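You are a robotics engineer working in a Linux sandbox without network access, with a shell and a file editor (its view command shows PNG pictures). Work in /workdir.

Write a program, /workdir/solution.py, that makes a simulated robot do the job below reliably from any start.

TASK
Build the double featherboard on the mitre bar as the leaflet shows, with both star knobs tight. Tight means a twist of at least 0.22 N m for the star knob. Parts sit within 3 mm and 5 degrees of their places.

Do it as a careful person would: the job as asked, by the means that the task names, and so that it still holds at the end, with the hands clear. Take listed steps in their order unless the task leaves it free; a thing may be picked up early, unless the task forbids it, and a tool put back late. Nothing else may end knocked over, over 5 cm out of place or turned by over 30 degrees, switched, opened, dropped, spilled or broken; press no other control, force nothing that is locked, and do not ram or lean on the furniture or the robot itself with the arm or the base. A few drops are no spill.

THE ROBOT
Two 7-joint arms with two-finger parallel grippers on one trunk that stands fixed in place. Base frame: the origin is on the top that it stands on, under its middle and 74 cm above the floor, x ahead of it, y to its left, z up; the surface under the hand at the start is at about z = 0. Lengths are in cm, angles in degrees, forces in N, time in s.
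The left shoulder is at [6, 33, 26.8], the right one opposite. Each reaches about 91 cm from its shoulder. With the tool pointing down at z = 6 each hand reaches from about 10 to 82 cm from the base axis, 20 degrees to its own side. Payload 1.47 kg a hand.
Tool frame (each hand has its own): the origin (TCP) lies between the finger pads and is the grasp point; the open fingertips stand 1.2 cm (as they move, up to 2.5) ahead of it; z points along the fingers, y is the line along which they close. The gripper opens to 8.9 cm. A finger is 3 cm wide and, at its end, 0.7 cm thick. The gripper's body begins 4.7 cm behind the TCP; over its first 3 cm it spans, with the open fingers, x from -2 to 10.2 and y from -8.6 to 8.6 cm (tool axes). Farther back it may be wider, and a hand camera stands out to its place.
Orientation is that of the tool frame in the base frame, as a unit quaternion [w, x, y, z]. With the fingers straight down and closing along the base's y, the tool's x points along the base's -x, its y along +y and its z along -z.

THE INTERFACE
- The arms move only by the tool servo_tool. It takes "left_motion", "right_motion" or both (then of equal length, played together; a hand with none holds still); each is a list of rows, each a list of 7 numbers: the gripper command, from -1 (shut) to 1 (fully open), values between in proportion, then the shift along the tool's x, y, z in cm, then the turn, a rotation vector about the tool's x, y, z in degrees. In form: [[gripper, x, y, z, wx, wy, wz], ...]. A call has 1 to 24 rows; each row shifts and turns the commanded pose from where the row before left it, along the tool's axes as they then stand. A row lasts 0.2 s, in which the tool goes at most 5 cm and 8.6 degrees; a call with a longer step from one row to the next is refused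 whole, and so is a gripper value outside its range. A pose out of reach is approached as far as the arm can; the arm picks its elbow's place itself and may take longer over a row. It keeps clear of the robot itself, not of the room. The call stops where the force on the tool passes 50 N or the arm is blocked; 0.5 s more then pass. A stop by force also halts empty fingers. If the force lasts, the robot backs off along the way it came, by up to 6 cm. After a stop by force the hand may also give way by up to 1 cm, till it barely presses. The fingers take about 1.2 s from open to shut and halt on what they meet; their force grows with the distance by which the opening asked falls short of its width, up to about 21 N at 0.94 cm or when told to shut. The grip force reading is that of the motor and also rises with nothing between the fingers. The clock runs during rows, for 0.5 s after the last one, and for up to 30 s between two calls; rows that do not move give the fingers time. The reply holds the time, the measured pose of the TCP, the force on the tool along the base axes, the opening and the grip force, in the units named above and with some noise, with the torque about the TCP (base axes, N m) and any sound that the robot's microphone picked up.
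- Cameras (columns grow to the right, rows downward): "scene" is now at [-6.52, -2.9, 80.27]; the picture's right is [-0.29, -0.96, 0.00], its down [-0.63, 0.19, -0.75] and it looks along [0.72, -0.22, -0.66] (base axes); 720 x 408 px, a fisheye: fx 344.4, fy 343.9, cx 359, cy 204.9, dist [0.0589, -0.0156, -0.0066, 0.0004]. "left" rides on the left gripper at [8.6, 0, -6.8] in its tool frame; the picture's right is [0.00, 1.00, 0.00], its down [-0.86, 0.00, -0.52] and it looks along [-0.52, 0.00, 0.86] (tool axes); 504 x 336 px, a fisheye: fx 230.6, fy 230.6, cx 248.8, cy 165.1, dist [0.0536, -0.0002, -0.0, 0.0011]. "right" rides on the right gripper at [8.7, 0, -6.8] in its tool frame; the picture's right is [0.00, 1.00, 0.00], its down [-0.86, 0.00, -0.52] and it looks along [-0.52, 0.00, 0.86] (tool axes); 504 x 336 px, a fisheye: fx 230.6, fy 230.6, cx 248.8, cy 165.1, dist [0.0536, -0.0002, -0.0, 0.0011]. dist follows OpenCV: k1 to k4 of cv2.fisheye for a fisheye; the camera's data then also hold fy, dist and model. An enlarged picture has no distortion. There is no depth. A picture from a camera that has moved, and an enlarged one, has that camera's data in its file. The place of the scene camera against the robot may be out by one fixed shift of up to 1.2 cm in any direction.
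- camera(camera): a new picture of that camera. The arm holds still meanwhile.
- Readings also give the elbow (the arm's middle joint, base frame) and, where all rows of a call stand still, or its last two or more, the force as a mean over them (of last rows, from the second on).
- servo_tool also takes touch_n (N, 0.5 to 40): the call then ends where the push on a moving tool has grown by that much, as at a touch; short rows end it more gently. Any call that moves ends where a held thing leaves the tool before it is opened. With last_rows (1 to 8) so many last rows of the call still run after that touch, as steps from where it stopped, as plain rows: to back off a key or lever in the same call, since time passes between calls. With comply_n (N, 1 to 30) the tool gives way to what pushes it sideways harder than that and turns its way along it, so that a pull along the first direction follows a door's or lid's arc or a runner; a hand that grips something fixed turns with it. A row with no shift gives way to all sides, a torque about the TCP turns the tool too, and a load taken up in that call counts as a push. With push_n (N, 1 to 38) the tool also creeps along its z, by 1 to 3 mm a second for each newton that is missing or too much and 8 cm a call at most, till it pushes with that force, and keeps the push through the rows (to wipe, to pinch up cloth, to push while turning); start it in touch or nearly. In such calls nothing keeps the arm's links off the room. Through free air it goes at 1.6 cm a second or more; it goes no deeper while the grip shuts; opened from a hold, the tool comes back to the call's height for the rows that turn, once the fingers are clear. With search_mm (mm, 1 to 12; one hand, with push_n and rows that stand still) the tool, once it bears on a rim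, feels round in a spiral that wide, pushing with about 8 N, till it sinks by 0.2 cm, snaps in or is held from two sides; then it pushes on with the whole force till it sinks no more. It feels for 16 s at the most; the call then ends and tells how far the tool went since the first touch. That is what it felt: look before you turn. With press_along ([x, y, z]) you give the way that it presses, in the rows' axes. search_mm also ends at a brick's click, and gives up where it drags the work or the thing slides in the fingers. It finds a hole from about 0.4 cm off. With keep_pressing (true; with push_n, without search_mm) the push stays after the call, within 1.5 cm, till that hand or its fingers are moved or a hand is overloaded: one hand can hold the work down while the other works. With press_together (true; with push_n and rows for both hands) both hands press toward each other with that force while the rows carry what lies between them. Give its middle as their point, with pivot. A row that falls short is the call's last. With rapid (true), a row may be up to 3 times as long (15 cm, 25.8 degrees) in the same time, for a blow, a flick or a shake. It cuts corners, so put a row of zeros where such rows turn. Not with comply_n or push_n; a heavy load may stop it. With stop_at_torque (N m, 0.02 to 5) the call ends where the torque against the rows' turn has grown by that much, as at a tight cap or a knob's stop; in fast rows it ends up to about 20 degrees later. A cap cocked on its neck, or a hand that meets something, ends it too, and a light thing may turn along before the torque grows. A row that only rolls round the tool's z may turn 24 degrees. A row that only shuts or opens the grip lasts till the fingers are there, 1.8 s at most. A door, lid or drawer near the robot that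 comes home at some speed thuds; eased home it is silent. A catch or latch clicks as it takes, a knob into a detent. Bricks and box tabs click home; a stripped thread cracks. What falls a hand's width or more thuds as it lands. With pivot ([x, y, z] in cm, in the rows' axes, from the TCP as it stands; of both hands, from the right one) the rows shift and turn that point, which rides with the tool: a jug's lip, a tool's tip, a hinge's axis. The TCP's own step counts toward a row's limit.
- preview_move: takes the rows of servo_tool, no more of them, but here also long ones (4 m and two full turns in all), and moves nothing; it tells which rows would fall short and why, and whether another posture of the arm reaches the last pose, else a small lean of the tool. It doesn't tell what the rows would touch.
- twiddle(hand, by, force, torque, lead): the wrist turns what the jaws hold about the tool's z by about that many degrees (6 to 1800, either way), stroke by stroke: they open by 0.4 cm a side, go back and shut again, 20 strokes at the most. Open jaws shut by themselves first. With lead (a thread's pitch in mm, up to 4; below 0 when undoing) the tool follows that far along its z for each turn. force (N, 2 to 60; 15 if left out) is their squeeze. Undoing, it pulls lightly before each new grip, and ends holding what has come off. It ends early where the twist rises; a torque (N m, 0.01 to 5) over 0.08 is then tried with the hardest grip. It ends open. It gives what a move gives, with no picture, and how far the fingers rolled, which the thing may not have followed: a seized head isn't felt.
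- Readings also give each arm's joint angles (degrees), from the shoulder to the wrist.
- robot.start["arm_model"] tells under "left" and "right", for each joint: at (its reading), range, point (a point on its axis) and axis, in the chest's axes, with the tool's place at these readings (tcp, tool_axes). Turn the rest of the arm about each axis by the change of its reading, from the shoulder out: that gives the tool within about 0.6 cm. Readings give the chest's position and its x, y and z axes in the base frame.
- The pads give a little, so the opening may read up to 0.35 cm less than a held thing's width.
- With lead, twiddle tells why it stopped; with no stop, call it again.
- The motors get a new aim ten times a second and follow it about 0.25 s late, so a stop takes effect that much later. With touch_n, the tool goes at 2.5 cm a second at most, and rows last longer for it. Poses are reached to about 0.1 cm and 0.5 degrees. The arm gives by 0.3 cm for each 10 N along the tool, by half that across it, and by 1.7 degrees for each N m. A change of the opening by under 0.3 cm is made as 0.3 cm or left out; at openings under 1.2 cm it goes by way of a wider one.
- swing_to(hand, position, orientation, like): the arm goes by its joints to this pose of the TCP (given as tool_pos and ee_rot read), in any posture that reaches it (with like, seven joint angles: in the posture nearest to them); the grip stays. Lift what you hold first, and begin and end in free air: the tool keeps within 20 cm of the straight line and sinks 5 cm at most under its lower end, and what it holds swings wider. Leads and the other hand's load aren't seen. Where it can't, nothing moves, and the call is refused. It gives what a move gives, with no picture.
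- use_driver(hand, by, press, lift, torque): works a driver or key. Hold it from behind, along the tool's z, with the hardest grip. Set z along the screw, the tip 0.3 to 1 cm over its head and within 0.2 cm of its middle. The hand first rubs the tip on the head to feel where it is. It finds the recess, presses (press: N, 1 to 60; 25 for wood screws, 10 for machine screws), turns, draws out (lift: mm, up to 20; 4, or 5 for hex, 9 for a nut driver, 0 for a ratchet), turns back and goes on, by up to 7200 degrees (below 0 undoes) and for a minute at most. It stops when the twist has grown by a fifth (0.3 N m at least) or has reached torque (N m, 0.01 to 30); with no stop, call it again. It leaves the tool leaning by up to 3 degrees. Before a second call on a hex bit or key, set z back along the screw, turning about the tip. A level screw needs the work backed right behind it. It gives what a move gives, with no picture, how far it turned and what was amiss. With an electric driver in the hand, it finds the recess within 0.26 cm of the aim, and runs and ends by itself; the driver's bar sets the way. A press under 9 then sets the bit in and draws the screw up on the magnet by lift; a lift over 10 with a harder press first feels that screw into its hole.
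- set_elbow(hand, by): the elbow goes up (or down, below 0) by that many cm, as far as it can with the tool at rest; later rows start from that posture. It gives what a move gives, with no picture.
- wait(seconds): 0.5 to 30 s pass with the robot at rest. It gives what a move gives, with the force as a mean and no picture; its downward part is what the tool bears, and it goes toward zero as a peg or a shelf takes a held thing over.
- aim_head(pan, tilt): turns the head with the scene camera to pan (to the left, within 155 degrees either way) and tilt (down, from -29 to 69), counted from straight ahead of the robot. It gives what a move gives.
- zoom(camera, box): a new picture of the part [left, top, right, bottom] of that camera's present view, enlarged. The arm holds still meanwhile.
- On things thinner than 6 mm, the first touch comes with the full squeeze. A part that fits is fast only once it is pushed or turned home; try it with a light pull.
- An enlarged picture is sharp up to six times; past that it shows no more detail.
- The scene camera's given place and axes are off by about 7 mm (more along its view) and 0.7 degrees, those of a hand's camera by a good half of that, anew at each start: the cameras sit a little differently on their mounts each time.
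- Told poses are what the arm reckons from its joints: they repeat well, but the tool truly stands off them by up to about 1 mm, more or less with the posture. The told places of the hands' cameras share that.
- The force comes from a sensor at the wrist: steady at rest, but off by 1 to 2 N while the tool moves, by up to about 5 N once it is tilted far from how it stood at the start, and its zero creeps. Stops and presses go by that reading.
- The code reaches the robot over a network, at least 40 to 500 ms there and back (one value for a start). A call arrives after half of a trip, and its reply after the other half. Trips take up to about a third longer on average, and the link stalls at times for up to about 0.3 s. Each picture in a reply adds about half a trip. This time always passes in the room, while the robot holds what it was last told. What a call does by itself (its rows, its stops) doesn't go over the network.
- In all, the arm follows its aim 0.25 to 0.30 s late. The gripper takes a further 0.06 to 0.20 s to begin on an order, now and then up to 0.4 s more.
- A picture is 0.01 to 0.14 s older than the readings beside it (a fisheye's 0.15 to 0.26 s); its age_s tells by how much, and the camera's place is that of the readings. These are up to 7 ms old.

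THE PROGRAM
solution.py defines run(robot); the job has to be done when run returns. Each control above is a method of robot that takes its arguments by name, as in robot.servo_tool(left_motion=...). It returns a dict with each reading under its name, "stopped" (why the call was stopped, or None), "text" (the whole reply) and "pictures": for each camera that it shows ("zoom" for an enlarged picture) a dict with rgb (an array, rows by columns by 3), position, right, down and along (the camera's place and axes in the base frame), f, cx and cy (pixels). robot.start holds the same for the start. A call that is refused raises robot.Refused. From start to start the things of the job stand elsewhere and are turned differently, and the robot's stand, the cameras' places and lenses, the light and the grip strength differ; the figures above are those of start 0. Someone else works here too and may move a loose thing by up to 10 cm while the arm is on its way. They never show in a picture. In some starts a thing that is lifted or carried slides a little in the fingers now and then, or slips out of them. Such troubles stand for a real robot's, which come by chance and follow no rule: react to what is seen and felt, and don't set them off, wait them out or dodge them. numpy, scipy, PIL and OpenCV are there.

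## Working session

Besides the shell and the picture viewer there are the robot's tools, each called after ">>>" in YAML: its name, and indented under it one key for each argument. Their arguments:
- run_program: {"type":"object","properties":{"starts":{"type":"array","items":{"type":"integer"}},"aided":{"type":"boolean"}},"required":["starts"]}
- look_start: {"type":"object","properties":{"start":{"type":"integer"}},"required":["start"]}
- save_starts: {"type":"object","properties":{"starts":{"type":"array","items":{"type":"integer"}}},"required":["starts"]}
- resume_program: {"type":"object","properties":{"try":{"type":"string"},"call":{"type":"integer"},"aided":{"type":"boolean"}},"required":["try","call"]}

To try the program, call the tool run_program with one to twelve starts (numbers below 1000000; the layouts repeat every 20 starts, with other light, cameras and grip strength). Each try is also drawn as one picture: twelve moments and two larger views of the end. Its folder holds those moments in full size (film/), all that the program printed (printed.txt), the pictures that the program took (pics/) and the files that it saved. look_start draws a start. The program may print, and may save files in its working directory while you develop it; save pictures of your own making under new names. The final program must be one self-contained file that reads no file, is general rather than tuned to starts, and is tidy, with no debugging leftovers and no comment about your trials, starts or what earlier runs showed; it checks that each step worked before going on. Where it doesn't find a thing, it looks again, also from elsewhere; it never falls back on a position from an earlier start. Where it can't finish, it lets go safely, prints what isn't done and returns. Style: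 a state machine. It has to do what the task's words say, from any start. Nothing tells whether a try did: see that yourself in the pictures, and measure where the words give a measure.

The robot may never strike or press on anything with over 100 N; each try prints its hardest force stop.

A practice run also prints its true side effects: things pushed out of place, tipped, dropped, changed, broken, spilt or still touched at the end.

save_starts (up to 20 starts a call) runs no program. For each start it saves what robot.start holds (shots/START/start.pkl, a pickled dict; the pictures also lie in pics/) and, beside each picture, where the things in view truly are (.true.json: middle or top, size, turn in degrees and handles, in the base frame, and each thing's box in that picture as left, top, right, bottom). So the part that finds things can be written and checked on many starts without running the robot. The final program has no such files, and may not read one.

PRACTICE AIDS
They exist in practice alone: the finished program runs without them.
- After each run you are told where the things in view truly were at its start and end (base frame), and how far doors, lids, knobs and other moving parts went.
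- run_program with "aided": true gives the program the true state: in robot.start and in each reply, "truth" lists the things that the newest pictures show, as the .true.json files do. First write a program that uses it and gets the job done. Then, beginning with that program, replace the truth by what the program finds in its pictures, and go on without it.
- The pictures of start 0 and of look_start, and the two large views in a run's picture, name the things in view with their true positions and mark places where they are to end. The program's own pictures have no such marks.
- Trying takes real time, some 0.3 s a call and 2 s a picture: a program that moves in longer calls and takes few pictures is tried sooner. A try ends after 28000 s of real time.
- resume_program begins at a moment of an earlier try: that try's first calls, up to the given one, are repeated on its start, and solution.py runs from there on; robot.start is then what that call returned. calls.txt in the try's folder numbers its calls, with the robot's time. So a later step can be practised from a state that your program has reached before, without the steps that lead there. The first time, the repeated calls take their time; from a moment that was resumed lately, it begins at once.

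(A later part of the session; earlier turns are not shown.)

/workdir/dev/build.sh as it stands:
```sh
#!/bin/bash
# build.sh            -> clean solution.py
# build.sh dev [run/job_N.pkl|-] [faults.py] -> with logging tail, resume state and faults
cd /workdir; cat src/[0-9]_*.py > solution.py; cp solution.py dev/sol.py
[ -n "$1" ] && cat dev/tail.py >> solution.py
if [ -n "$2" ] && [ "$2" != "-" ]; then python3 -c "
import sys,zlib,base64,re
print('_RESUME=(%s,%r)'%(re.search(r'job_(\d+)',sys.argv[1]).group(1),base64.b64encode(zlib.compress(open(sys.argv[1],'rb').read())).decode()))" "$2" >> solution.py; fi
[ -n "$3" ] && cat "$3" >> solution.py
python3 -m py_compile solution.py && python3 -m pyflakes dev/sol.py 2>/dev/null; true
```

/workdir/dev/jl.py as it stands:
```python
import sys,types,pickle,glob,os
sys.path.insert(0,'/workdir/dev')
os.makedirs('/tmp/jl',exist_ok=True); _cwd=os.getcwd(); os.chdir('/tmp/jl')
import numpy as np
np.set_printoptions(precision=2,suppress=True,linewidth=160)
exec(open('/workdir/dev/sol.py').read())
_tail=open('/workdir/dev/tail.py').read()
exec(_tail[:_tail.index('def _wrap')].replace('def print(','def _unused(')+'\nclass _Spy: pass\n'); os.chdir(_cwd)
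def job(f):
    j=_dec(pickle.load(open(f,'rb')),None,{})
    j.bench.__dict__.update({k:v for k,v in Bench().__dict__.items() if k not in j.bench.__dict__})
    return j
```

```bash
cd /workdir; cat src/5_bench.py
```

```text
# ---------------------------------------------------------------- the bench

BOARD = (-10.0, -39.0, 22.0, 39.0)      # the kit board, from the bar in its cradle
LOW_CARRY = BOARD_TOP + 4.3
MAX_TILT = 35.0                         # a part that leans more has to be stood up first
MAX_LEAN = 62.0                         # leaning more, the wrist would meet the board
PARKING = 27.0                          # an idle hand waits this far to its side of the bar's middle
PUSH_LENGTH = 14                        # takes a wedged part past the stack
MAX_OVERHANG = 0.45                     # fingertips farther below a part would meet the stack too soon


@dataclass
class Grasp:
    tool: np.ndarray
    opening: float

    @property
    def near(self):
        return self.tool @ pose((0, 0, -3.5))

    @property
    def over(self):
        return at_height(self.near, TRAVEL_Z)

    def clearance_on_way(self, obstacles):
        down = np.linspace(self.over[:3, 3], self.near[:3, 3], 12)
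        way = np.vstack([down, np.linspace(self.near[:3, 3], self.tool[:3, 3], 4)]) - self.tool[:3, 3]
        return hand_clearance(self.tool, self.opening, (obstacles - way[:, None]).reshape(-1, 3))

    def resembles(self, other):
        return apart(self.tool, other.tool) < 1.5 and angle_between(self.tool, other.tool) < 25


def hides(obstacles, point, camera):
    """Whether the obstacles stand between a point and a camera."""
    offsets, way = obstacles - point, unit(camera[:3, 3] - point)
    return bool(np.any((offsets @ way > 1.5) & (np.linalg.norm(np.cross(offsets, way), axis=1) < 1.2)))


def holds_on(part, best_yaw):
    """Ways to take a part: the fingertips' pose, a point that they must pass, and a cost."""
    kind, place = part.kind, part.place
    tilt = tilt_of(place)
    if tilt <= MAX_TILT or kind.long:
        first = 90 if kind.period else best_yaw - yaw_of(place)
        yaws = first + np.arange(0, 360, min(kind.period, 180) or 15)
        offsets = (0, 0.9, -0.9, 2.5, -2.5) if kind.long else (0, 0.9, -0.9)
        for yaw, lean, offset in product(yaws, (0, 10, -10, 20, -20), offsets):
            tips = pointing_down((kind.grip_x, 0, kind.grip_z), yaw) @ leaning(lean) @ pose((offset, 0, 0))
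            yield place @ tips, apply(place, (kind.grip_x, 0, kind.height)), abs(lean) / 60 + abs(offset) / 6
        return
    if tilt > 180 - MAX_TILT:
        yaws = yaw_of(place) + 90 + np.arange(0, 360, kind.period or 30)
    else:
        heading = np.degrees(np.arctan2(-place[1, 2], -place[0, 2]))
        yaws = (heading, heading + 180) if kind.reversible else (heading,)
    for yaw, ease in product(yaws, (0, 10, 20, 30)):
        lean = ease - np.clip(tilt - MAX_LEAN, 0, 20)
        yield pointing_down(part.middle, yaw) @ leaning(lean) @ pose((0.6, 0, 0.7)), part.middle, ease / 30


class Bench:
    """What is known to lie where, and where that leaves room for a hand."""

    def __init__(self):
        self.bar = None
        self.todo = leaflet_steps()
        self.fitted = []
        self.loose = []
        self.stands = []
        self.last_seen = {}
        self.false_leads = []
        self.failed_grasps = []

    def work_yaw(self, arm):
        """The fingers close across the bar, with the camera on the inner side."""
        return yaw_of(self.bar) + 90 * arm.outward

    def halves(self):
        x, y = self.bar[:2, 3]
        return [(x + BOARD[0] - 5, y + low, x + BOARD[2] + 2, y + low + 48) for low in (-45, -3)]

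    def stack(self):
        return [Sighting(step.kind, self.bar @ step.place, 1.0) for step in self.fitted]

    def tiers(self):
        """What a part may come to lie on: the bar in its cradle and the long parts of the stack."""
        return [Sighting(CRADLE, self.bar, 1.0)] + [one for one in self.stack() if one.kind.long]

    def floors_in(self, box, kind):
        """The heights to which a part may have fallen, each with its share of box."""
        yield BOARD_TOP, box
        floors = [apply(one.place, one.kind.hull) for one in self.tiers()]
        if kind.long:    # it may hang on the studs' tips
            floors.append(apply(self.bar, [(x, y, STUD_TOP) for x, y in rectangle(2.5, 2.5)]))
        for points in floors:
            low, high = np.maximum(box[:2], points.min(0)[:2]), np.minimum(box[2:], points.max(0)[:2])
            if all(low < high):
                yield points[:, 2].max(), (*low, *high)

    def loose_in(self, view, kinds, box, fallen=False):
        """The parts of these kinds that show in box and are neither look-alikes nor fitted."""
        alike = {step.kind for step in self.todo if any(step.kind.resembles(kind) for kind in kinds)}
        found = [one for kind in alike
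                 for one in sightings(view, kind, box, BOARD_TOP + np.array(kind.rests))]
        if fallen:
            kinds = [form for kind in kinds for form in kind.forms]
            found += [one for kind in kinds for height, share in self.floors_in(box, kind)
                      for one in strays(view, kind, share, height, self.floor_under)]
        found = [one for one in found if not any(map(one.agrees_with, self.false_leads))
                 and (one.kind.long or one.kind.lowest(one.place) > self.floor_under(one.middle) - 0.6)]
        return [one for one in distinct(view, found) if one.kind in kinds and not any(
            one.kind.resembles(other.kind) and seem_apart(view, one, other) < 1.0 for other in self.stack())]

    def add(self, found):
        """Notes the sightings; of two that show the same part, the better one stays."""
        candidates, self.loose = sorted(self.loose + found, key=lambda one: -one.merit), []
        for one in candidates:
            alike = [other for other in self.loose if other.kind.name == one.kind.name]
            if all(apart(one.place, other.place) > 2 for other in alike):
                self.loose.append(one)

    def note_fall(self, part):
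        """Expects a part that left the fingers to lie right below, and puts it first in line."""
        part.place = level(*part.place[:2, 3], self.floor_under(part.middle), yaw_of(part.place))
        part.match = part.tint = 1.0
        self.last_seen[self.todo[0].kind], self.false_leads = part.place, []

    def floor_under(self, point):
        """The height of what lies highest there: the stack, the kit board or the table."""
        x, y, _ = apply(inverse(self.bar), point)
        tops = [one.place[2, 3] + one.kind.height for one in self.tiers() if one.kind.covers(x, y)]
        return max(tops, default=BOARD_TOP if BOARD[0] < x < BOARD[2] and BOARD[1] < y < BOARD[3] else 0.0)

    def obstacles(self, part):
        """Points on the cradle, the studs, the stands and all parts but this one."""
        points = [polygon(CRADLE.outline, 0.8, 0.4)]
        points += [segment((0, y, 0), (0, y, STUD_TOP), 0.4) for y in STUDS]
        if part.kind.lowest(part.place) < BOARD_TOP - 0.8:
            points.append(polygon([BOARD[:2], BOARD[2:0:-1], BOARD[2:], BOARD[::3]], 0.0, 0.5))
        others = [one for one in self.stack() + self.loose if one is not part]
        return np.vstack([apply(self.bar, np.vstack(points)[:, :3]), *self.stands]
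                         + [np.vstack([apply(one.place, one.kind.solid), *one.stand]) for one in others])

    def within_reach(self, arm, tool):
        """Whether the arm gets there clear of the leaflet, the other hand and whatever stands beside."""
        x, y, _ = apply(inverse(self.bar) @ tool, [(0, 0, 0), (0, 0, -WRIST_LENGTH), arm.camera[:3, 3]]).T
        return (x.max() < BOARD[2] and np.abs(y).max() < (BOARD[3] + 2 if leans(tool) else SIDE_ROOM)
                and (-arm.outward * y).max() < PARKING - 10 and arm.reaches(tool))

    def view_of(self, arm, part):
        """A pose from which the hand's camera sees the part, as near as may be to that of the grasp."""
        grasp = self.grasp_for(arm, part)
        if grasp:
            return grasp.over
        over = pointing_down((*part.middle[:2], TRAVEL_Z + 3), self.work_yaw(arm))
        return over @ level(0, 0, 0, 180 * hides(self.obstacles(part), part.middle, over @ arm.camera))

    def grasp_for(self, arm, part):
        """The grasp within reach, if any, that has the best hold, view and room round the hand."""
        kind, best_yaw = part.kind, self.work_yaw(arm)
        floor = min(self.floor_under(part.middle), kind.lowest(part.place) + 0.3)
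        deepest = max(floor - 0.03, kind.lowest(part.place) - MAX_OVERHANG)
        obstacles = self.obstacles(part)
        obstacles = obstacles[obstacles[:, 2] > floor + 0.05]
        closest = obstacles[np.argsort(np.linalg.norm(obstacles - part.middle, axis=1))[:900]]
        options = []
        for (tips, point, cost), extra in product(holds_on(part, best_yaw), (1.6, 0.9)):
            tool, opening = tips @ pose((0, 0, -fingertips(kind.width))), kind.width + extra
            lowest = min(finger_corners(tool, gap)[:, 2].min() for gap in (kind.width, opening))
            back = UP - tool[2, 1] * tool[:3, 1]    # upward, with the part still midway between the fingers
            grasp = Grasp(shifted(tool, max(deepest - lowest, 0) * back / back[2]), opening)
            overlap = fingertips(kind.width) - apply(inverse(grasp.tool), point)[2]
            room = hand_clearance(grasp.tool, opening, closest)
            if overlap > 0.12 and room > 0:
                cost += abs(wrapped(yaw_of(tool) - best_yaw)) / 400 - min(room, 0.6)
                cost += 0.5 * sum(map(grasp.resembles, self.failed_grasps))
                cost += sum(hides(obstacles, part.middle, at @ arm.camera) for at in (grasp.over, grasp.near))
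                if kind is WASHER:    # pinched where it overhangs, it flips away
                    cost += 0.5 * any(self.floor_under(part.middle + side * tool[:3, 1]) < floor - 0.4
                                      for side in (-1.3, 1.3))
                options.append((cost - min(overlap, 0.5) - extra / 7, grasp))
        for _, grasp in sorted(options, key=lambda option: option[0]):
            if grasp.clearance_on_way(obstacles) > 0 and self.within_reach(arm, grasp.tool):
                return grasp
        return None

    def push_for(self, arm, part):
        """Where shut fingers come down at the end of a part on the board, and the way to push it."""
        obstacles, hull = self.obstacles(part), apply(part.place, part.kind.hull) - part.middle
        yaws = yaw_of(part.place if part.kind.long else self.bar) + np.array([0, 180])
        ways = sorted((level(0, 0, 0, yaw)[:3, 1] for yaw in yaws), key=lambda way: -(hull @ way).min())
        asides = (0, 0.6, -0.6, 1.2, -1.2) if part.kind.lowest(part.place) < BOARD_TOP + 1 else ()
        for aside, way, yaw in product(asides, ways, yaws):
            start = part.middle + ((hull @ way).min() - 1.8) * way + aside * np.cross(UP, way)
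            tool = pointing_down(start + fingertips(0) * UP, yaw)
            room = [hand_clearance(shifted(tool, far * way), 0.0, obstacles) for far in range(PUSH_LENGTH)]
            if (min(Grasp(tool, 0.0).clearance_on_way(obstacles), *room) > 0 and self.within_reach(arm, tool)
                    and self.floor_under(part.middle + (PUSH_LENGTH + 4) * way) == BOARD_TOP):
                return tool, way
        raise Setback(f"the {arm.side} hand cannot get at the {part.kind.name}")

    def route(self, part, goal):
        """How far a part can be carried low on its way to goal, and the height that clears the rest."""
        obstacles = self.obstacles(part)
        way = np.linspace((0, 0), goal[:2, 3] - part.place[:2, 3], 20)
        gaps = np.linalg.norm(part.place[:2, 3] + way[:, None] - obstacles[:, :2], axis=2)
        heights = ((gaps < part.kind.radius + 5) * obstacles[:, 2]).max(1) + 1.4
        low = max(np.argmax(heights > LOW_CARRY) - 1, 0)
        return np.r_[way[low], 0], max(heights.max(), STUD_TIP + 1.5)

    def rest_for(self, arm, part, grip):
        """The tool pose that puts a held part on a free spot, as upright as the hand can lean."""
        kind, obstacles = part.kind, self.obstacles(part)
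        lean = np.degrees(np.arctan2(grip[0, 2], -grip[2, 2]))
        lean = np.clip(wrapped(lean - 50, 180 if kind.reversible else 360) + 50, -20, MAX_LEAN)
        spots = apply(self.bar, [(x, y, 0) for x in np.arange(BOARD[0] + 4, BOARD[2] - 5, 2.0)
                                 for y in np.arange(BOARD[1] + 4, BOARD[3] - 3, 2.0)])
        for point in sorted(spots, key=lambda point: np.linalg.norm(point - part.middle)):
            for turn in (0,) if kind.long else (0, 30, -30, 60, -60):
                tool = pointing_down((0, 0, 0), self.work_yaw(arm) + turn) @ leaning(lean)
                anchor = np.r_[apply(tool @ grip, kind.middle)[:2], kind.lowest(tool @ grip)]
                tool = shifted(tool, point - anchor)
                hull = apply(tool @ grip, kind.hull[::3])
                if (all(self.floor_under(corner) == BOARD_TOP for corner in hull)
                        and np.linalg.norm(hull[:, None, :2] - obstacles[:, :2], axis=2).min() > 2.0
                        and hand_clearance(tool, kind.width + 1.6, obstacles) > 0.8
                        and self.within_reach(arm, tool)):
                    return tool
        raise Setback(f"there is no free spot for the {kind.name}")
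```

```bash
cd /workdir; sed -n 1,300p src/6_job.py
```

```text
# ---------------------------------------------------------------- the job

THREAD_PITCH_MM = 1.25
KNOB_TORQUE = 0.35
LEAST_KNOB_TURN = 1400
MAX_RETRIES = 14
MAX_BUMPS = 1
MAX_SWING = 28.0
HAND_OVER = (40.0, 0.0, 30.0)
ARM_ERROR = 0.4     # how far a hand may stand off its readings, from one posture to the next
CALIBRATION_VIEWS = ((-55, 3, 5), (40, -4, -5), (100, 4, -4), (155, -3, 5), (0, 4, 5), (0, -3, -6))
SEARCH_VIEWS = ((7, 26), (12, 9), (-6, 9), (-6, -9), (12, -9), (7, -26))
FEELING_OFFSETS = [(0, 0, 0)] * 2 + [radius * level(0, 0, 0, yaw + side)[:3, 1]
                                     for radius, gap in ((0.2, 60), (0.42, 30))
                                     for yaw in range(0, 180, gap) for side in (0, 180)]


class Job:
    """The state machine: each state is a method that returns the next one."""

    def __init__(self, robot):
        self.setbacks = (Setback, robot.Refused, ValueError, cv2.error)     # the last two: a fit broke down
        self.arms = [Arm(robot, "left"), Arm(robot, "right")]
        self.head = Head(robot)
        self.bench = Bench()
        self.retries = 0                # since the last part was fitted
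        self.arm = None                 # the arm at work
        self.studs_seen_by = None       # the arm that has measured them since they were last touched
        self.part = None                # the part being fetched or held
        self.grip = None                # its pose in the tool's frame
        self.sight_error = np.zeros(3)  # what the hand's camera adds to that pose
        self.hanging_force = 0.0        # what the wrist reads while it hangs free
        self.misses = 0                 # times it came down on the studs' tips
        self.felt_tips = STUD_TIP       # their height, by this arm's readings
        self.lifted = False             # it has left the spot where it lay
        self.home = False               # it was felt to be seated, or tight
        self.turned = 0.0               # how far a knob has been screwed on

    def run(self):
        state = self.find_bar
        while state:
            try:
                state = state()
            except self.setbacks as setback:
                state = self.retry(self.recover, setback)

    def retry(self, state, reason):
        print(reason)
        self.retries += 1
        return self.give_up if self.retries > MAX_RETRIES or self.bumps > MAX_BUMPS else state

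    @property
    def bumps(self):
        return sum(arm.bumps for arm in self.arms)

    @property
    def step(self):
        return self.bench.todo[0]

    @property
    def kind(self):
        return self.step.kind

    # ---- helpers

    def park(self, arm):
        """Takes a hand out of the way, its camera turned away from the other hand."""
        x, y = self.bench.bar[:2, 3]
        arm.travel(pointing_down((max(x + 7, 35), y + PARKING * arm.outward, 24), -90 * arm.outward))

    def other(self, arm):
        return self.arms[arm is self.arms[0]]

    def use(self, arm):
        self.park(self.other(arm))
        self.arm = arm

    def use_arm_near(self, place):
        side = place[1, 3] - self.bench.bar[1, 3]
        self.use(self.arms[0 if side > 8 or (side > -8 and place[1, 3] > 6) else 1])

    def stand_over_bar(self, turn=0):
        arm = self.arm
        yaw = self.bench.work_yaw(arm) + turn * arm.outward
        arm.jaws(FULL_OPENING)
        arm.travel(pointing_down((*arm.bar[:2, 3], CLEAR_Z + 1), yaw))

    def measure_studs(self):
        """Renews this arm's idea of the bar's pose from the studs that have no knob yet."""
        capped = [step.y for step in self.bench.fitted if step.kind is KNOB]
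        for turn in (0, 50, 100):
            self.stand_over_bar(turn)
            if self.sees_studs([y for y in STUDS if y not in capped]):
                self.studs_seen_by = self.arm
                return
        if self.kind not in self.bench.last_seen:    # else the part that fell may lie on their tips
            raise Setback("the studs are not where they were")

    def sees_studs(self, studs):
        """Looks for these studs' tips and, if they show, moves the arm's idea of the bar to suit."""
        arm, tips = self.arm, stud_tips(self.step.seat + 1.0, studs)
        view = arm.look(apply(arm.bar, tips.top[:, :3]), 1.6)
        seen = best_fit(view, tips, arm.bar, (0.15, 0.15, 0, 0, 0, 0.6 if len(studs) > 1 else 0), ARM_ERROR)
        if seen.match > 0.45:
            arm.bar = seen.place
        return seen.match > 0.45

    def descend(self, grasp):
        """Brings the open fingers close over a part, feeling for anything in their way."""
        arm = self.arm
        if apart(arm.aim, grasp.near) > 1 or angle_between(arm.aim, grasp.tool) > 8:
            arm.travel(grasp.over)
        arm.jaws(grasp.opening)
        if arm.aim[2, 3] > max(grasp.near[2, 3], CLEAR_Z) + 1:
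            arm.go(at_height(grasp.near, max(grasp.near[2, 3], CLEAR_Z)))
        if arm.move(grasp.near, 2.5, touch_n=6.0):
            self.bench.failed_grasps.append(grasp)
            raise Setback(f"something is in the way to the {self.kind.name}")

    def check_hold(self):
        if not self.arm.holds(self.kind):
            raise Setback(f"the {self.kind.name} slipped in the fingers or out of them")

    def held(self):
        return self.arm.tool @ self.grip

    def look_in_hand(self, way, slack):
        """The part's pose in the tool's frame as the hand's camera sees it, or None."""
        arm, kind = self.arm, self.part.kind
        view = arm.look(apply(self.held(), kind.hull), 0.8)
        self.check_hold()
        view.pose = arm.camera @ arm.mount
        seen = held_place(view, kind, shifted(self.grip, self.sight_error), way, slack)
        return shifted(seen.place, -self.sight_error) if seen.match > 0.4 else None

    def renew_grip(self):
        """Looks whether the part has slid down or swung in the fingers; tells whether it showed."""
        seen = self.look_in_hand(-UP @ self.arm.tool[:3, :3], 0.02)
        if seen is not None:
            self.grip = seen
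        return seen is not None

    def tool_over(self, height):
        """The tool pose that holds the part level over its place, its underside at that height."""
        arm, kind = self.arm, self.kind
        place = at_height(arm.bar @ self.step.place, height) @ pose(FEELING_OFFSETS[self.misses])
        yaw = self.bench.work_yaw(arm) + (120 if kind is KNOB and arm.side == "left" else 0)
        turn = wrapped(yaw - yaw_of(place @ inverse(self.grip)))
        if kind.long:
            turn = kind.period * round(turn / kind.period)
        return place @ level(0, 0, 0, turn) @ inverse(self.grip)

    def convey(self, target, speed):
        """Moves the held part through free air."""
        stopped = self.arm.move(target, speed)
        self.part.place = self.held()
        self.check_hold()
        if stopped:
            raise Setback(f"carrying the {self.kind.name} was stopped: {stopped}")

    def lift_to(self, height, speed):
        rise = height - self.part.kind.lowest(self.held())
        if rise > 0.1:
            self.convey(shifted(self.arm.aim, rise * UP), speed)

    def bring_over(self, height, speed):
        for target in self.arm.way_to(self.tool_over(height)):
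            self.convey(target, speed)

    def sink_to(self, height, speed, force):
        """Lowers the held part's underside to that height; tells whether it touched on the way."""
        drop = self.held()[2, 3] - height
        touched = self.arm.move(shifted(self.arm.aim, -drop * UP), speed, touch_n=force)
        self.check_hold()
        return bool(touched)

    def on_studs(self):
        """Whether the held part is clearly below the studs' tips, as far as the stack leaves room."""
        place = self.held()
        depth = np.clip((STUD_TOP - self.step.seat - MAX_OVERHANG) / 2, 0.3, 0.8)
        return apart(place, self.arm.bar @ self.step.place) < 0.9 and place[2, 3] < STUD_TIP - depth

    def let_go(self):
        """Opens the fingers a little and draws them off the part."""
        arm = self.arm
        if arm.command < -0.9:
            arm.jaws(arm.opening + 1.2)
        if arm.aim[2, 3] < CLEAR_Z:
            arm.move(arm.aim @ pose((0, 0, -2.5)) if tilt_of(arm.aim) < 150 else arm.aim, 4.0)
            arm.rise(CLEAR_Z + 1, 6.0)

    # ---- states: getting ready

    def find_bar(self):
        """Looks for the mitre bar, with the head turned several ways if need be."""
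        box = (12, -32, 52, 32)
        for pan, tilt in ((0, 62), (20, 60), (-20, 60)):
            self.head.turn(pan, tilt)
            found = sightings(self.head.look(box), BAR, box, [BOARD_TOP], slack=1.0)
            if found:
                x, y = found[0].place[:2, 3]
                self.bench.bar = level(x, y, BOARD_TOP, wrapped(yaw_of(found[0].place), 180))
                return self.calibrate
            for arm in self.arms:
                arm.travel(pointing_down((38, 36 * arm.outward, 30), 90 * arm.outward))
        raise Setback("the mitre bar is not in sight")

    def calibrate(self):
        """Learns how a hand's camera truly sits, from views of the bar from several sides."""
        bench, arm = self.bench, next((arm for arm in self.arms if arm.bar is None), None)
        if arm is None:
            return self.survey
        self.use(arm)
        arm.jaws(FULL_OPENING)
        views, bars, cameras = [], [], []
        for turn, x, y in CALIBRATION_VIEWS:
            arm.travel(pointing_down(apply(at_height(bench.bar, TRAVEL_Z), (x, y, 0)),
                                     bench.work_yaw(arm) + (turn + 7 * self.retries) * arm.outward))
            view = arm.look(apply(bench.bar, BAR.hull), 1.5)
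            found = sightings(view, BAR, box_round(bench.bar, 4), BOARD_TOP + np.array([-1, 0, 1]), 1.0)
            if found:
                place = fit([view], BAR, found[0].place, (0.3, 0.3, 0.3, 0.7, 0.7, 1), (0.2, 0.1))[0]
                views.append(view)
                bars.append(place @ level(0, 0, 0, 0 if place[:3, 1] @ bench.bar[:3, 1] > 0 else 180))
                cameras.append(inverse(arm.tool) @ view.told)
        if len(views) < 5:
            raise Setback("the hand's camera does not see the mitre bar well")
        mount, bar = mount_from(views, bars)
        for view in views:
            view.pose = view.told @ mount
        bar, change = fit(views, BAR, bar, (0.2, 0.2, 0, 0, 0, 0.3), (0.15, 0.08, 0.05), (0.2,) * 6)
        if np.median([outline_match(view, BAR, bar) for view in views]) < 0.6:
            raise Setback("the views of the mitre bar do not agree")
        arm.camera = frame(np.mean(cameras, 0)[:3, :3], np.mean(cameras, 0)[:3, 3])
        arm.mount, arm.bar, bench.bar = mount @ change, bar, bar
        return self.calibrate

    def survey(self):
        """Notes where the loose parts lie, from the head with both arms out of the way."""
        bench = self.bench
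        for arm in self.arms:
            self.park(arm)
        self.head.turn(0, 62)
        if not bench.fitted:
            view = self.head.look(box_round(bench.bar, 14))
            for found in sightings(view, BAR, box_round(bench.bar, 4), [BOARD_TOP], 0.3)[:1]:
                seen = level(*found.place[:3, 3], wrapped(yaw_of(found.place), 180))
                self.head.mount = inverse(view.told) @ bench.bar @ inverse(seen) @ view.pose
        bench.loose = []
        views = [(self.head.look(box), box) for box in bench.halves()]
        for view, box in views:
            bench.add(bench.loose_in(view, {step.kind for step in bench.todo}, box))
        known = [one for one in bench.loose if one.kind is self.kind and one.match > 0.75]
        if len(known) < sum(step.kind is self.kind for step in bench.todo):
            for view, box in views:
                bench.add(bench.loose_in(view, [self.kind], box, fallen=True))
        return self.choose

    # ---- states: fetching a part

    def choose(self):
        """Picks the leaflet's next part, the arm on its side and, of two studs, the farther."""
        bench = self.bench
        known = [one for one in bench.loose if one.kind in self.kind.forms]
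        if not known:
            return self.search
        self.part = likeliest(known, bench.bar)
        pair = [step for step in bench.todo if step.kind is self.kind]
        pair.sort(key=lambda step: -apart(bench.bar @ step.place, self.part.place))
        bench.todo[:len(pair)] = pair
        self.use_arm_near(self.part.place)
        if self.studs_seen_by is not self.arm:
            self.measure_studs()
        return self.approach

    def search(self):
        """Looks with the hands' cameras where the part was last known to be, then all over the board."""
        bench = self.bench
        spots = [bench.last_seen[self.kind]] if self.kind in bench.last_seen else []
        for place in spots + [bench.bar @ pose((x, y, 0)) for x, y in SEARCH_VIEWS]:
            self.use_arm_near(place)
            over = pointing_down((*place[:2, 3], TRAVEL_Z + 3), bench.work_yaw(self.arm) + 20 * self.retries)
            if self.arm.posture(over) is not None:
                self.arm.jaws(FULL_OPENING)
                self.arm.travel(over)
                box = box_round(over, 14)
                found = bench.loose_in(self.arm.look(box_corners(box)), [self.kind], box, fallen=True)
                if found:
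                    bench.add(found)
                    return self.choose
        bench.false_leads = []
        self.retries += 2
        raise Setback(f"no loose {self.kind.name} is in sight")

    def approach(self):
        """Goes over the part and measures it from high up and from close by."""
        arm, kind, part, bench = self.arm, self.kind, self.part, self.bench
        arm.travel(bench.view_of(arm, part))
        arm.jaws(FULL_OPENING)
        found = []
```

```bash
cd /workdir; sed -n 300,570p src/6_job.py
```

```text
        found = []
        for margin in (1.5, 12.0):
            box = box_round(part.place, margin)
            far = arm.look(apply(part.place, kind.hull), margin + 1)
            seen = bench.loose_in(far, [kind], box)
            if not seen or seen[0].match < 0.8 or kind in bench.last_seen:
                seen = bench.loose_in(far, [kind], box, fallen=True)
            found = seen or found
            if found and found[0].match > 0.7:
                break
        if not found:
            bench.false_leads.append(replace(part))
            return self.retry(self.survey, f"the {kind.name} is no longer where it was")
        expected, best = part.place, likeliest(found, part.place)
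        part.kind, part.place = best.kind, best.place
        if apart(part.place, expected) > 2.5:
            return self.retry(self.choose, f"the {kind.name} has moved")
        grasp = bench.grasp_for(arm, part)
        if not grasp:
            return self.push_out
        self.descend(grasp)
        seen = close_place(far, arm.look(apply(part.place, kind.hull), 0.8), part, bench.floor_under)
        if seen.match < 0.4:
            bench.false_leads.append(replace(part))
            return self.retry(self.approach, f"the {kind.name} does not lie as it seemed")
        part.place = seen.place
        return self.grasp

    def grasp(self):
        """Closes the fingers on the part, which centres it, and notes how it looks in them."""
        arm, kind, part, bench = self.arm, self.kind, self.part, self.bench
        grasp = bench.grasp_for(arm, part)
        if not grasp:
            return self.push_out
        self.descend(grasp)
        touched = arm.move(grasp.tool, 2.0, touch_n=4.0)
        leeway = 0.4 * kind.height if kind.long else 0.15
        if not touched or arm.aim[2, 3] < grasp.tool[2, 3] + leeway:
            arm.jaws(0.0)
        if not arm.holds(kind):
            bench.failed_grasps.append(grasp)
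            self.let_go()
            state = self.push_out if kind.long and len(bench.failed_grasps) % 3 == 0 else self.approach
            return self.retry(state, f"the fingers did not get hold of the {kind.name}")
        bench.stands += part.stand
        grip = inverse(arm.tool) @ part.place
        self.grip, self.sight_error = shifted(grip, (0, -apply(grip, kind.middle)[1], 0)), np.zeros(3)
        self.lifted, self.home, self.misses, self.turned = True, False, 0, 0.0
        if tilt_of(part.place) > MAX_TILT:
            return self.retry(self.set_down, f"the {kind.name} has to be stood up")
        if part.kind is not kind:
            return self.retry(self.turn_over, f"the {kind.name} lies upside down")
        seen = self.look_in_hand((1, 0, 0), 0.1)
        if seen is not None:
            self.sight_error = np.clip(seen[:3, 3] - self.grip[:3, 3], -0.06, 0.06) * (1, 0, 1)
            self.grip = shifted(seen, -self.sight_error)
        return self.carry

    def carry(self):
        """Brings the part over the studs; where there is room it stays low, in case it should fall."""
        arm = self.arm
        low_way, height = self.bench.route(self.part, arm.bar @ self.step.place)
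        self.convey(shifted(arm.aim, 1.5 * UP), 3.0)
        if np.linalg.norm(low_way) > 3:
            self.lift_to(LOW_CARRY, 6.0)
            self.convey(shifted(arm.aim, low_way), 8.0)
        self.lift_to(height, 8.0)
        self.bring_over(height, 10.0)
        return self.enter

    # ---- states: fitting a part

    def enter(self):
        """Lines the part up as it now sits in the fingers and feels it onto the studs' tips."""
        if not self.renew_grip() and self.retries < MAX_RETRIES / 2:
            raise Setback(f"the {self.kind.name} does not sit in the fingers as it was taken")
        if tilt_of(self.grip) < 180 - MAX_SWING:
            raise Setback(f"the {self.kind.name} has swung in the fingers")
        self.hanging_force = self.arm.value("ft_force")[2]
        self.bring_over(STUD_TIP + 1.0, 3.0)
        touched = self.sink_to(STUD_TIP - 1.2, 0.7, 5.0)
        self.felt_tips = self.held()[2, 3] if touched else STUD_TIP
        if self.kind is KNOB:
            return self.start_thread if touched else self.miss
        return self.lower if self.on_studs() else self.miss

    def miss(self):
        """Lifts the part off the tips for another try, a little to one side."""
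        self.lift_to(STUD_TIP + 1.5, 3.0)
        if self.misses + 1 == len(FEELING_OFFSETS):
            raise Setback(f"the {self.kind.name} does not go onto the studs")
        self.misses += 1
        return self.sight_stud if self.misses == 1 else self.enter

    def sight_stud(self):
        """Holds the part aside to see a stud from this very posture, on which the arm's errors depend."""
        arm = self.arm
        to_camera = unit(((arm.tool @ arm.camera)[:3, 3] - self.held()[:3, 3]) * (1, 1, 0))
        stud = self.step.y or max(STUDS, key=lambda y: y * arm.bar[:3, 1] @ to_camera)
        self.convey(shifted(arm.aim, 4.0 * (arm.bar[:3, 0] if self.kind.long else -to_camera)), 5.0)
        arm.bar = at_height(arm.bar, self.felt_tips - STUD_TOP)
        self.sees_studs([stud])
        arm.bar = at_height(arm.bar, BOARD_TOP)
        return self.enter

    def lower(self):
        """Slides the part down the studs until it or the fingertips meet the stack."""
        seat = BOARD_TOP + self.step.seat
        for _ in range(3):
            tips = finger_corners(self.arm.tool, self.kind.width)[:, 2].min()
            stop = seat + max(self.held()[2, 3] - tips, 0)
            if self.held()[2, 3] < stop + 0.6 or not self.sink_to(stop + 0.4, 2.5, 8.0):
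                self.sink_to(seat - 0.3, 0.4, 3.0)
            if self.held()[2, 3] < stop + 0.3:
                self.home = True
                return self.verify
            self.renew_grip()
        raise Setback(f"the {self.kind.name} sticks on the studs")

    def start_thread(self):
        """Turns the knob into its first thread and tries it with a light pull before letting go."""
        arm = self.arm
        rows = [np.r_[0, 0, 0, -8.0 * self.grip[:3, 2]]] * 24
        arm.servo(rows, push_n=4.0, pivot=self.grip[:3, 3].tolist(), stop_at_torque=0.15)
        arm.aim = start = arm.tool
        for _ in range(8):
            arm.move(shifted(arm.aim, 0.1 * UP), 0.5)
            arm.rest(3)
            self.check_hold()
            if arm.value("ft_force")[2] < self.hanging_force - 2.0:
                arm.move(shifted(arm.aim, -0.1 * UP), 0.5)
                self.part.place = self.held()
                return self.tighten
            if arm.tool[2, 3] > start[2, 3] + 0.3:
                break
        return self.miss

    def tighten(self):
        """Takes the knob squarely on the stud's axis and screws it down until the twist rises."""
        arm, knob = self.arm, self.part.place
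        arm.jaws(KNOB.width + 1.2)
        yaw = yaw_of(arm.aim) + wrapped(yaw_of(knob) + 90 - yaw_of(arm.aim), KNOB.period)
        tool = pointing_down((*(arm.bar @ self.step.place)[:2, 3],
                              knob[2, 3] + KNOB.grip_z + fingertips(KNOB.width)), yaw)
        arm.go(at_height(tool, max(tool[2, 3], arm.aim[2, 3])), 4.0)
        arm.move(tool, 2.0, touch_n=4.0)
        stopped = None
        while not stopped and self.turned < 3 * LEAST_KNOB_TURN:
            stopped = arm.twiddle(by=1080, lead=THREAD_PITCH_MM, torque=KNOB_TORQUE)
            self.turned += max(abs(arm.reading.get("fingers rolled", 0.0)), 0 if stopped else 360)
        if "torque" not in (stopped or ""):
            raise Setback(f"the star knob does not get tight: {stopped or 'it keeps turning'}")
        if self.turned < LEAST_KNOB_TURN:
            arm.twiddle(by=-self.turned - 360, lead=-THREAD_PITCH_MM)
            self.turned = 0.0
            raise Setback("the star knob binds before it is down")
        self.home = True
        return self.verify

    def verify(self):
        """Lets go and looks from over the bar whether the part lies in its place."""
        arm, kind, bench = self.arm, self.kind, self.bench
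        self.let_go()
        self.studs_seen_by = None
        for turn in (0, 70) if self.home else (0,):
            self.stand_over_bar(turn)
            if not self.home and kind is not KNOB:
                self.sees_studs(STUDS)
            place = arm.bar @ self.step.place
            seen = fitted_place(arm.look(apply(place, kind.hull), 0.8), kind, place, ARM_ERROR * self.home)
            if seen.match > 0.45:
                break
        else:
            self.lifted = False
            bench.note_fall(self.part)
            return self.choose
        if kind is KNOB and not self.home:
            self.part.place = seen.place
            return self.tighten
        print(f"{kind.name} fitted")
        bench.fitted.append(bench.todo.pop(0))
        bench.loose.remove(self.part)
        bench.failed_grasps = []
        self.lifted, self.retries = False, 0
        if not bench.todo:
            return self.finish
        self.measure_studs()
        return self.choose

    # ---- states: trouble and the end

    def push_out(self):
        """Pushes a part that lies wedged in to where the fingers have room beside it."""
        arm = self.arm
        if self.retries > 1:    # else a fresh look comes first
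            tool, way = self.bench.push_for(arm, self.part)
            arm.travel(at_height(tool, CLEAR_Z))
            arm.jaws(0.0)
            if not arm.move(tool, 2.5, touch_n=4.0):
                arm.move(shifted(tool, PUSH_LENGTH * way), 2.5, touch_n=10.0)
            self.let_go()
        return self.retry(self.survey, f"the fingers had no room at the {self.kind.name}")

    def turn_over(self):
        """Passes a comb that is upside down to the other hand, which takes it from its top side."""
        giver, taker, kind = self.arm, self.other(self.arm), self.kind
        self.lift_to(CLEAR_Z, 4.0)
        self.renew_grip()
        giver.travel(giver.facing(HAND_OVER, kind.width))
        self.part.place = self.held()
        self.check_hold()
        along = apply(inverse(self.grip), (0, 0, fingertips(kind.width)))[1]
        beside = (kind.grip_x, along - np.copysign(4.0, along), kind.height - kind.grip_z)
        tool = taker.facing(apply(self.held(), beside), kind.width)
        taker.jaws(kind.width + 2.0)
        taker.travel(tool @ pose((0, 0, -8)))
        if not taker.move(tool, 2.5, touch_n=6.0):
            taker.jaws(0.0)
        if taker.holds(kind):
            self.part.kind, self.part.place = kind, self.held() @ pose((0, 0, kind.height), (180, 0, 0))
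            self.arm, self.grip = taker, inverse(taker.tool) @ self.part.place
        idle = self.other(self.arm)
        idle.jaws(kind.width + 2.0)
        idle.go(idle.aim @ pose((0, 0, -10)), 5.0)
        return self.set_down

    def set_down(self):
        """Puts the held part on a free spot of the board, to take it afresh."""
        arm = self.arm
        self.use(arm)
        tool = self.bench.rest_for(arm, self.part, self.grip)
        arm.rise(arm.aim[2, 3] + 2.0, 3.0)
        arm.travel(shifted(tool, 2.5 * UP))
        arm.move(shifted(tool, -0.8 * UP), 1.0, touch_n=3.0)
        self.part.place, self.lifted = self.held(), False
        self.let_go()
        return self.choose

    def recover(self):
        """After a setback: finds out what the hand holds and carries on from there."""
        if self.arm and self.arm.loaded():
            return self.verify if self.on_studs() else self.set_down
        if self.lifted:
            return self.verify
        if self.arm:
            self.let_go()
        return self.survey if all(arm.bar is not None for arm in self.arms) else self.find_bar

    def finish(self):
        self.clear_hands()
        print("the featherboard is built")

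    def give_up(self):
        with suppress(*self.setbacks):
            if self.arm and self.arm.loaded() and not self.on_studs() and not self.bumps:
                self.set_down()
        self.clear_hands()
        print("not done:", ", ".join(step.kind.name for step in self.bench.todo))

    def clear_hands(self):
        with suppress(*self.setbacks):
            if self.arm:
                if self.arm.loaded():
                    self.arm.move(at_height(self.arm.aim, 3.0), 2.0, touch_n=3.0)
                self.let_go()
                for arm in self.arms:
                    self.park(arm)


def run(robot):
    Job(robot).run()
```

```bash
cd /workdir; dev/build.sh; cat dev/t_nom.py; cd dev; timeout 550 python3 t_nom.py 2>&1 | tail -30
```

```text
exec(open('/workdir/dev/jl.py').read())
import importlib.util,time,subprocess
subprocess.run('cat /workdir/old/src_pushout/[0-9]_*.py > /tmp/jl/oldsol.py',shell=True)
old={}; exec(open('/tmp/jl/oldsol.py').read(),old); exec(_tail[:_tail.index('def _wrap')].replace('def print(','def _unused(').replace("open('log.txt'","open('/tmp/jl/l2.txt'")+'\nclass _Spy: pass\n',old)
n=0;bad=0
for d in ('042_start7403','042_start7414','042_start7400','042_start7408','042_start7401'):
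  for f in sorted(glob.glob('/workdir/runs/%s/job_*.pkl'%d)):
    res=[]
    for G in (globals(),old):
        j=G['_dec'](pickle.load(open(f,'rb')),None,{}); b=j.bench
        known=[o for o in b.loose if o.kind is j.kind]
        if not known: res.append(None); continue
        p=G['likeliest'](known,b.bar); side=p.place[1,3]-b.bar[1,3]
        arm=j.arms[0 if side > 8 or (side > -8 and p.place[1, 3] > 6) else 1]
        t=time.time(); g=b.grasp_for(arm,p); res.append((g.tool,time.time()-t))
    if res[0]:
        n+=1; same=np.allclose(res[0][0],res[1][0],atol=1e-3)
        if not same: print(f,p.kind.name,_fmt(res[0][0]),_fmt(res[1][0]))
        bad=max(bad,res[0][1])
print(n,bad)
for name,pk,w in (('051_start7506','job_340.pkl',(27.8,6.4)),):
    j=job('/workdir/runs/'+name+'/'+pk); p=[o for o in j.bench.loose if o.kind is WASHER][0]
    for z in (2,2.93,3.2):
        p.place=level(*w,z); g=j.bench.grasp_for(j.arms[0],p); print(z,g and (_fmt(g.tool),(g.near@j.arms[0].camera)[:3,3]))
/workdir/runs/042_start7403/job_185.pkl clamp strap <40.91 6.86 4.44|-0.0 -0.0 -90.0> <40.91 6.86 4.52|-0.0 -0.0 -90.0>
/workdir/runs/042_start7403/job_218.pkl thick washer <25.49 27.66 4.66|-9.2 -7.0 -104.6> <25.49 27.66 4.74|-9.2 -7.0 -104.6>
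/workdir/runs/042_start7403/job_250.pkl thick washer <25.39 32.85 4.66|5.2 9.1 -59.8> <25.39 32.85 4.74|5.2 9.1 -59.8>
/workdir/runs/042_start7414/job_185.pkl clamp strap <41.02 -13.09 4.44|0.0 -0.0 89.9> <41.02 -13.09 4.52|0.0 -0.0 89.9>
/workdir/runs/042_start7414/job_212.pkl thick washer <25.51 7.16 4.44|-0.0 -0.0 -90.1> <25.51 7.16 4.52|-0.0 -0.0 -90.1>
/workdir/runs/042_start7400/job_185.pkl clamp strap <41.17 1.90 4.44|0.0 -0.0 90.1> <41.17 1.90 4.52|0.0 -0.0 90.1>
/workdir/runs/042_start7400/job_212.pkl thick washer <25.65 22.82 4.44|0.0 -0.0 -89.9> <25.65 22.82 4.52|0.0 -0.0 -89.9>
/workdir/runs/042_start7400/job_250.pkl thick washer <25.43 29.45 4.66|-10.5 -6.1 -119.5> <25.43 29.45 4.74|-10.5 -6.1 -119.5>
/workdir/runs/042_start7408/job_185.pkl clamp strap <40.98 -8.22 4.44|0.0 -0.0 89.9> <40.98 -8.22 4.52|0.0 -0.0 89.9>
/workdir/runs/042_start7408/job_212.pkl thick washer <25.71 12.13 4.44|-0.0 -0.0 -90.0> <25.71 12.13 4.52|-0.0 -0.0 -90.0>
/workdir/runs/042_start7401/job_185.pkl clamp strap <40.99 -3.19 4.44|0.0 -0.0 89.8> <40.99 -3.19 4.52|0.0 -0.0 89.8>
/workdir/runs/042_start7401/job_212.pkl thick washer <25.60 17.32 4.44|0.0 -0.0 -90.0> <25.60 17.32 4.52|0.0 -0.0 -90.0>
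/workdir/runs/042_start7401/job_249.pkl thick washer <25.60 22.56 4.44|0.0 -0.0 -90.0> <25.60 22.56 4.52|0.0 -0.0 -90.0>
45 4.6621644496917725
2 None
2.93 ('<27.80 6.40 5.37|0.0 -0.0 75.0>', array([25.52, 14.88, 15.7 ]))
3.2 ('<27.80 6.40 5.37|0.0 -0.0 75.0>', array([25.52, 14.88, 15.7 ]))
```

```bash
cd /workdir; cat dev/util.py dev/jl.py; cat dev/build.sh; ls runs | tail -12; cat runs/058_start7634/printed.txt | head -60
```

```text
import json,glob,sys,numpy as np,cv2
from PIL import Image
sys.path.insert(0,'/workdir/dev')
from sol import *
np.set_printoptions(precision=3,suppress=True,linewidth=160)
def load(f):
    f=f[:-4] if f.endswith('.png') else f
    d=json.load(open(f+'.json')); d['rgb']=np.array(Image.open(f+'.png').convert('RGB')); return d
def draw(view,items,sc=1.0,crop=False,gain=1.0):
    im=cv2.resize(np.clip(view.picture['rgb']*gain,0,255).astype(np.uint8),None,fx=sc,fy=sc,interpolation=cv2.INTER_CUBIC)
    for kind,place in items:
        _,uv,_=view.edges(kind,place)
        for u in (uv+.5)*sc-.5:
            if 0<=u[0]<im.shape[1]-1 and 0<=u[1]<im.shape[0]-1: cv2.circle(im,(int(u[0]*16),int(u[1]*16)),10,(0,255,0),-1,cv2.LINE_AA,4)
    return im
def sheet(ims,cols,out='/workdir/pics/a.png'):
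    h=max(i.shape[0] for i in ims); w=max(i.shape[1] for i in ims); W=np.zeros((h*((len(ims)+cols-1)//cols),w*cols,3),np.uint8)
    for k,i in enumerate(ims): W[(k//cols)*h:(k//cols)*h+i.shape[0],(k%cols)*w:(k%cols)*w+i.shape[1]]=i
    Image.fromarray(W).save(out)
def P(p): return np.r_[p[:3,3],turn_of(p)]
import pickle,re
class Run:
    def __init__(s,name):
        s.R=glob.glob('/workdir/runs/'+name+'*')[0]+'/'
        calls=[int(l.split()[0]) for l in open(s.R+'trace.txt') if re.match(r'\d+ zoom',l)]
        files=sorted(glob.glob(s.R+'pics/*_zoom.png'),key=lambda f:int(f.split('/')[-1].split('_')[0]))
        s.file=dict(zip(calls,files[-len(calls):])); s.S=pickle.load(open(s.R+'state.pkl','rb'))
        s.side={int(l.split()[0]):re.search(r"'camera': '(\w+)'",l).group(1) for l in open(s.R+'trace.txt') if re.match(r'\d+ zoom',l)}
    def arm(s,n):
        side=s.side[n]; c=[a[side] for m,_,a,_ in s.S if a[side][2] is not None and m<=n] or [a[side] for m,_,a,_ in s.S if a[side][2] is not None]
        return c[-1]
    def view(s,n): return View(load(s.file[n]),s.arm(n)[0] if s.side[n]!='scene' else np.eye(4))
    def tool(s,n): return s.view(n).told@inverse(s.arm(n)[1])
    def notes(s,key): return [(n,th) for n,th,_,_ in s.S if th[0]==key]
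import sys,types,pickle,glob,os
sys.path.insert(0,'/workdir/dev')
os.makedirs('/tmp/jl',exist_ok=True); _cwd=os.getcwd(); os.chdir('/tmp/jl')
import numpy as np
np.set_printoptions(precision=2,suppress=True,linewidth=160)
exec(open('/workdir/dev/sol.py').read())
_tail=open('/workdir/dev/tail.py').read()
exec(_tail[:_tail.index('def _wrap')].replace('def print(','def _unused(')+'\nclass _Spy: pass\n'); os.chdir(_cwd)
def job(f):
    j=_dec(pickle.load(open(f,'rb')),None,{})
    j.bench.__dict__.update({k:v for k,v in Bench().__dict__.items() if k not in j.bench.__dict__})
    return j
#!/bin/bash
# build.sh            -> clean solution.py
# build.sh dev [run/job_N.pkl|-] [faults.py] -> with logging tail, resume state and faults
cd /workdir; cat src/[0-9]_*.py > solution.py; cp solution.py dev/sol.py
[ -n "$1" ] && cat dev/tail.py >> solution.py
if [ -n "$2" ] && [ "$2" != "-" ]; then python3 -c "
import sys,zlib,base64,re
print('_RESUME=(%s,%r)'%(re.search(r'job_(\d+)',sys.argv[1]).group(1),base64.b64encode(zlib.compress(open(sys.argv[1],'rb').read())).decode()))" "$2" >> solution.py; fi
[ -n "$3" ] && cat "$3" >> solution.py
python3 -m py_compile solution.py && python3 -m pyflakes dev/sol.py 2>/dev/null; true
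056_start7508
057_start7514
058_start7600
058_start7601
058_start7603
058_start7605
058_start7608
058_start7614
058_start7616
058_start7628
058_start7634
058_start7654
the walnut comb does not lie as it seemed
the walnut comb has moved
DROP 5.3 [('thick ', [27.9, -13.6, 9.3], -90.0, 0), ('thick ', [25.0, 13.0, 3.3], -90.0, 0)]
the thick washer slipped in the fingers or out of them
DROP 8.5 [('star k', [43.3, -14.6, 3.7], -8.0, 90), ('star k', [29.5, -40.5, 3.4], -90.0, 0)]
the star knob slipped in the fingers or out of them
the star knob is no longer where it was
no loose star knob is in sight
no loose star knob is in sight
the star knob has to be stood up
DROP 5.1 [('star k', [39.9, -20.1, 3.4], -89.0, 180), ('star k', [28.4, -8.6, 10.8], 106.0, 0)]
the star knob slipped in the fingers or out of them
the star knob has moved
the star knob has to be stood up
the star knob has to be stood up
the featherboard is built
max left elbow y 31.21
```

```bash
cd /workdir; ls runs/058_start7634 | head -50; grep -n "zoom" runs/058_start7634/trace.txt | awk -F: '{print $2":"$3":"$4}' | awk '$1>405 && $1<500' | cut -c1-160; sed -n '1,400p' runs/058_start7634/log.txt | awk '{print}' | grep -n -i "search\|survey\|DROP\|sight" | tail -30 | cut -c1-200
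```

```text
calls.txt
film
film.png
job_126.pkl
job_158.pkl
job_196.pkl
job_223.pkl
job_259.pkl
job_295.pkl
job_332.pkl
job_367.pkl
job_377.pkl
job_418.pkl
job_447.pkl
job_47.pkl
job_475.pkl
job_481.pkl
job_510.pkl
job_541.pkl
job_547.pkl
job_575.pkl
job_606.pkl
job_65.pkl
job_94.pkl
log.txt
pics
printed.txt
solution.py
state.pkl
trace.txt
417 zoom {'camera': 'right', 'box': [196, 69, 300, 176]}
418 zoom {'camera': 'right', 'box': [225, 211, 274, 248]}
422 zoom {'camera': 'right', 'box': [120, 0, 376, 204]}
426 zoom {'camera': 'left', 'box': [122, 4, 374, 205]}
429 zoom {'camera': 'left', 'box': [123, 3, 374, 205]}
432 zoom {'camera': 'left', 'box': [122, 4, 373, 205]}
436 zoom {'camera': 'right', 'box': [119, 0, 375, 204]}
439 zoom {'camera': 'right', 'box': [119, 0, 376, 204]}
442 zoom {'camera': 'right', 'box': [120, 0, 376, 204]}
446 zoom {'camera': 'scene', 'box': [391, 135, 585, 272]}
447 zoom {'camera': 'scene', 'box': [217, 135, 426, 272]}
450 zoom {'camera': 'right', 'box': [95, 0, 385, 228]}
454 zoom {'camera': 'left', 'box': [98, 0, 381, 228]}
457 zoom {'camera': 'left', 'box': [98, 0, 381, 228]}
460 zoom {'camera': 'left', 'box': [98, 0, 381, 229]}
464 zoom {'camera': 'right', 'box': [96, 0, 385, 228]}
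467 zoom {'camera': 'right', 'box': [96, 0, 385, 228]}
470 zoom {'camera': 'right', 'box': [95, 0, 384, 228]}
474 zoom {'camera': 'scene', 'box': [391, 135, 585, 272]}
475 zoom {'camera': 'scene', 'box': [217, 135, 426, 272]}
478 zoom {'camera': 'left', 'box': [114, 0, 398, 228]}
481 zoom {'camera': 'left', 'box': [114, 0, 397, 229]}
485 zoom {'camera': 'right', 'box': [203, 51, 293, 128]}
490 zoom {'camera': 'right', 'box': [203, 153, 293, 231]}
5:#41 > survey 
156:  #251 DROP 5.28 [('thick ', [27.9, -13.6, 9.3], -90.0, 0), ('thick ', [25.0, 13.0, 3.3], -90.0, 0)]
297:  #360 DROP 8.51 [('star k', [43.3, -14.6, 3.7], -8.0, 90), ('star k', [29.5, -40.5, 3.4], -90.0, 0)]
322:#372 > survey 
```

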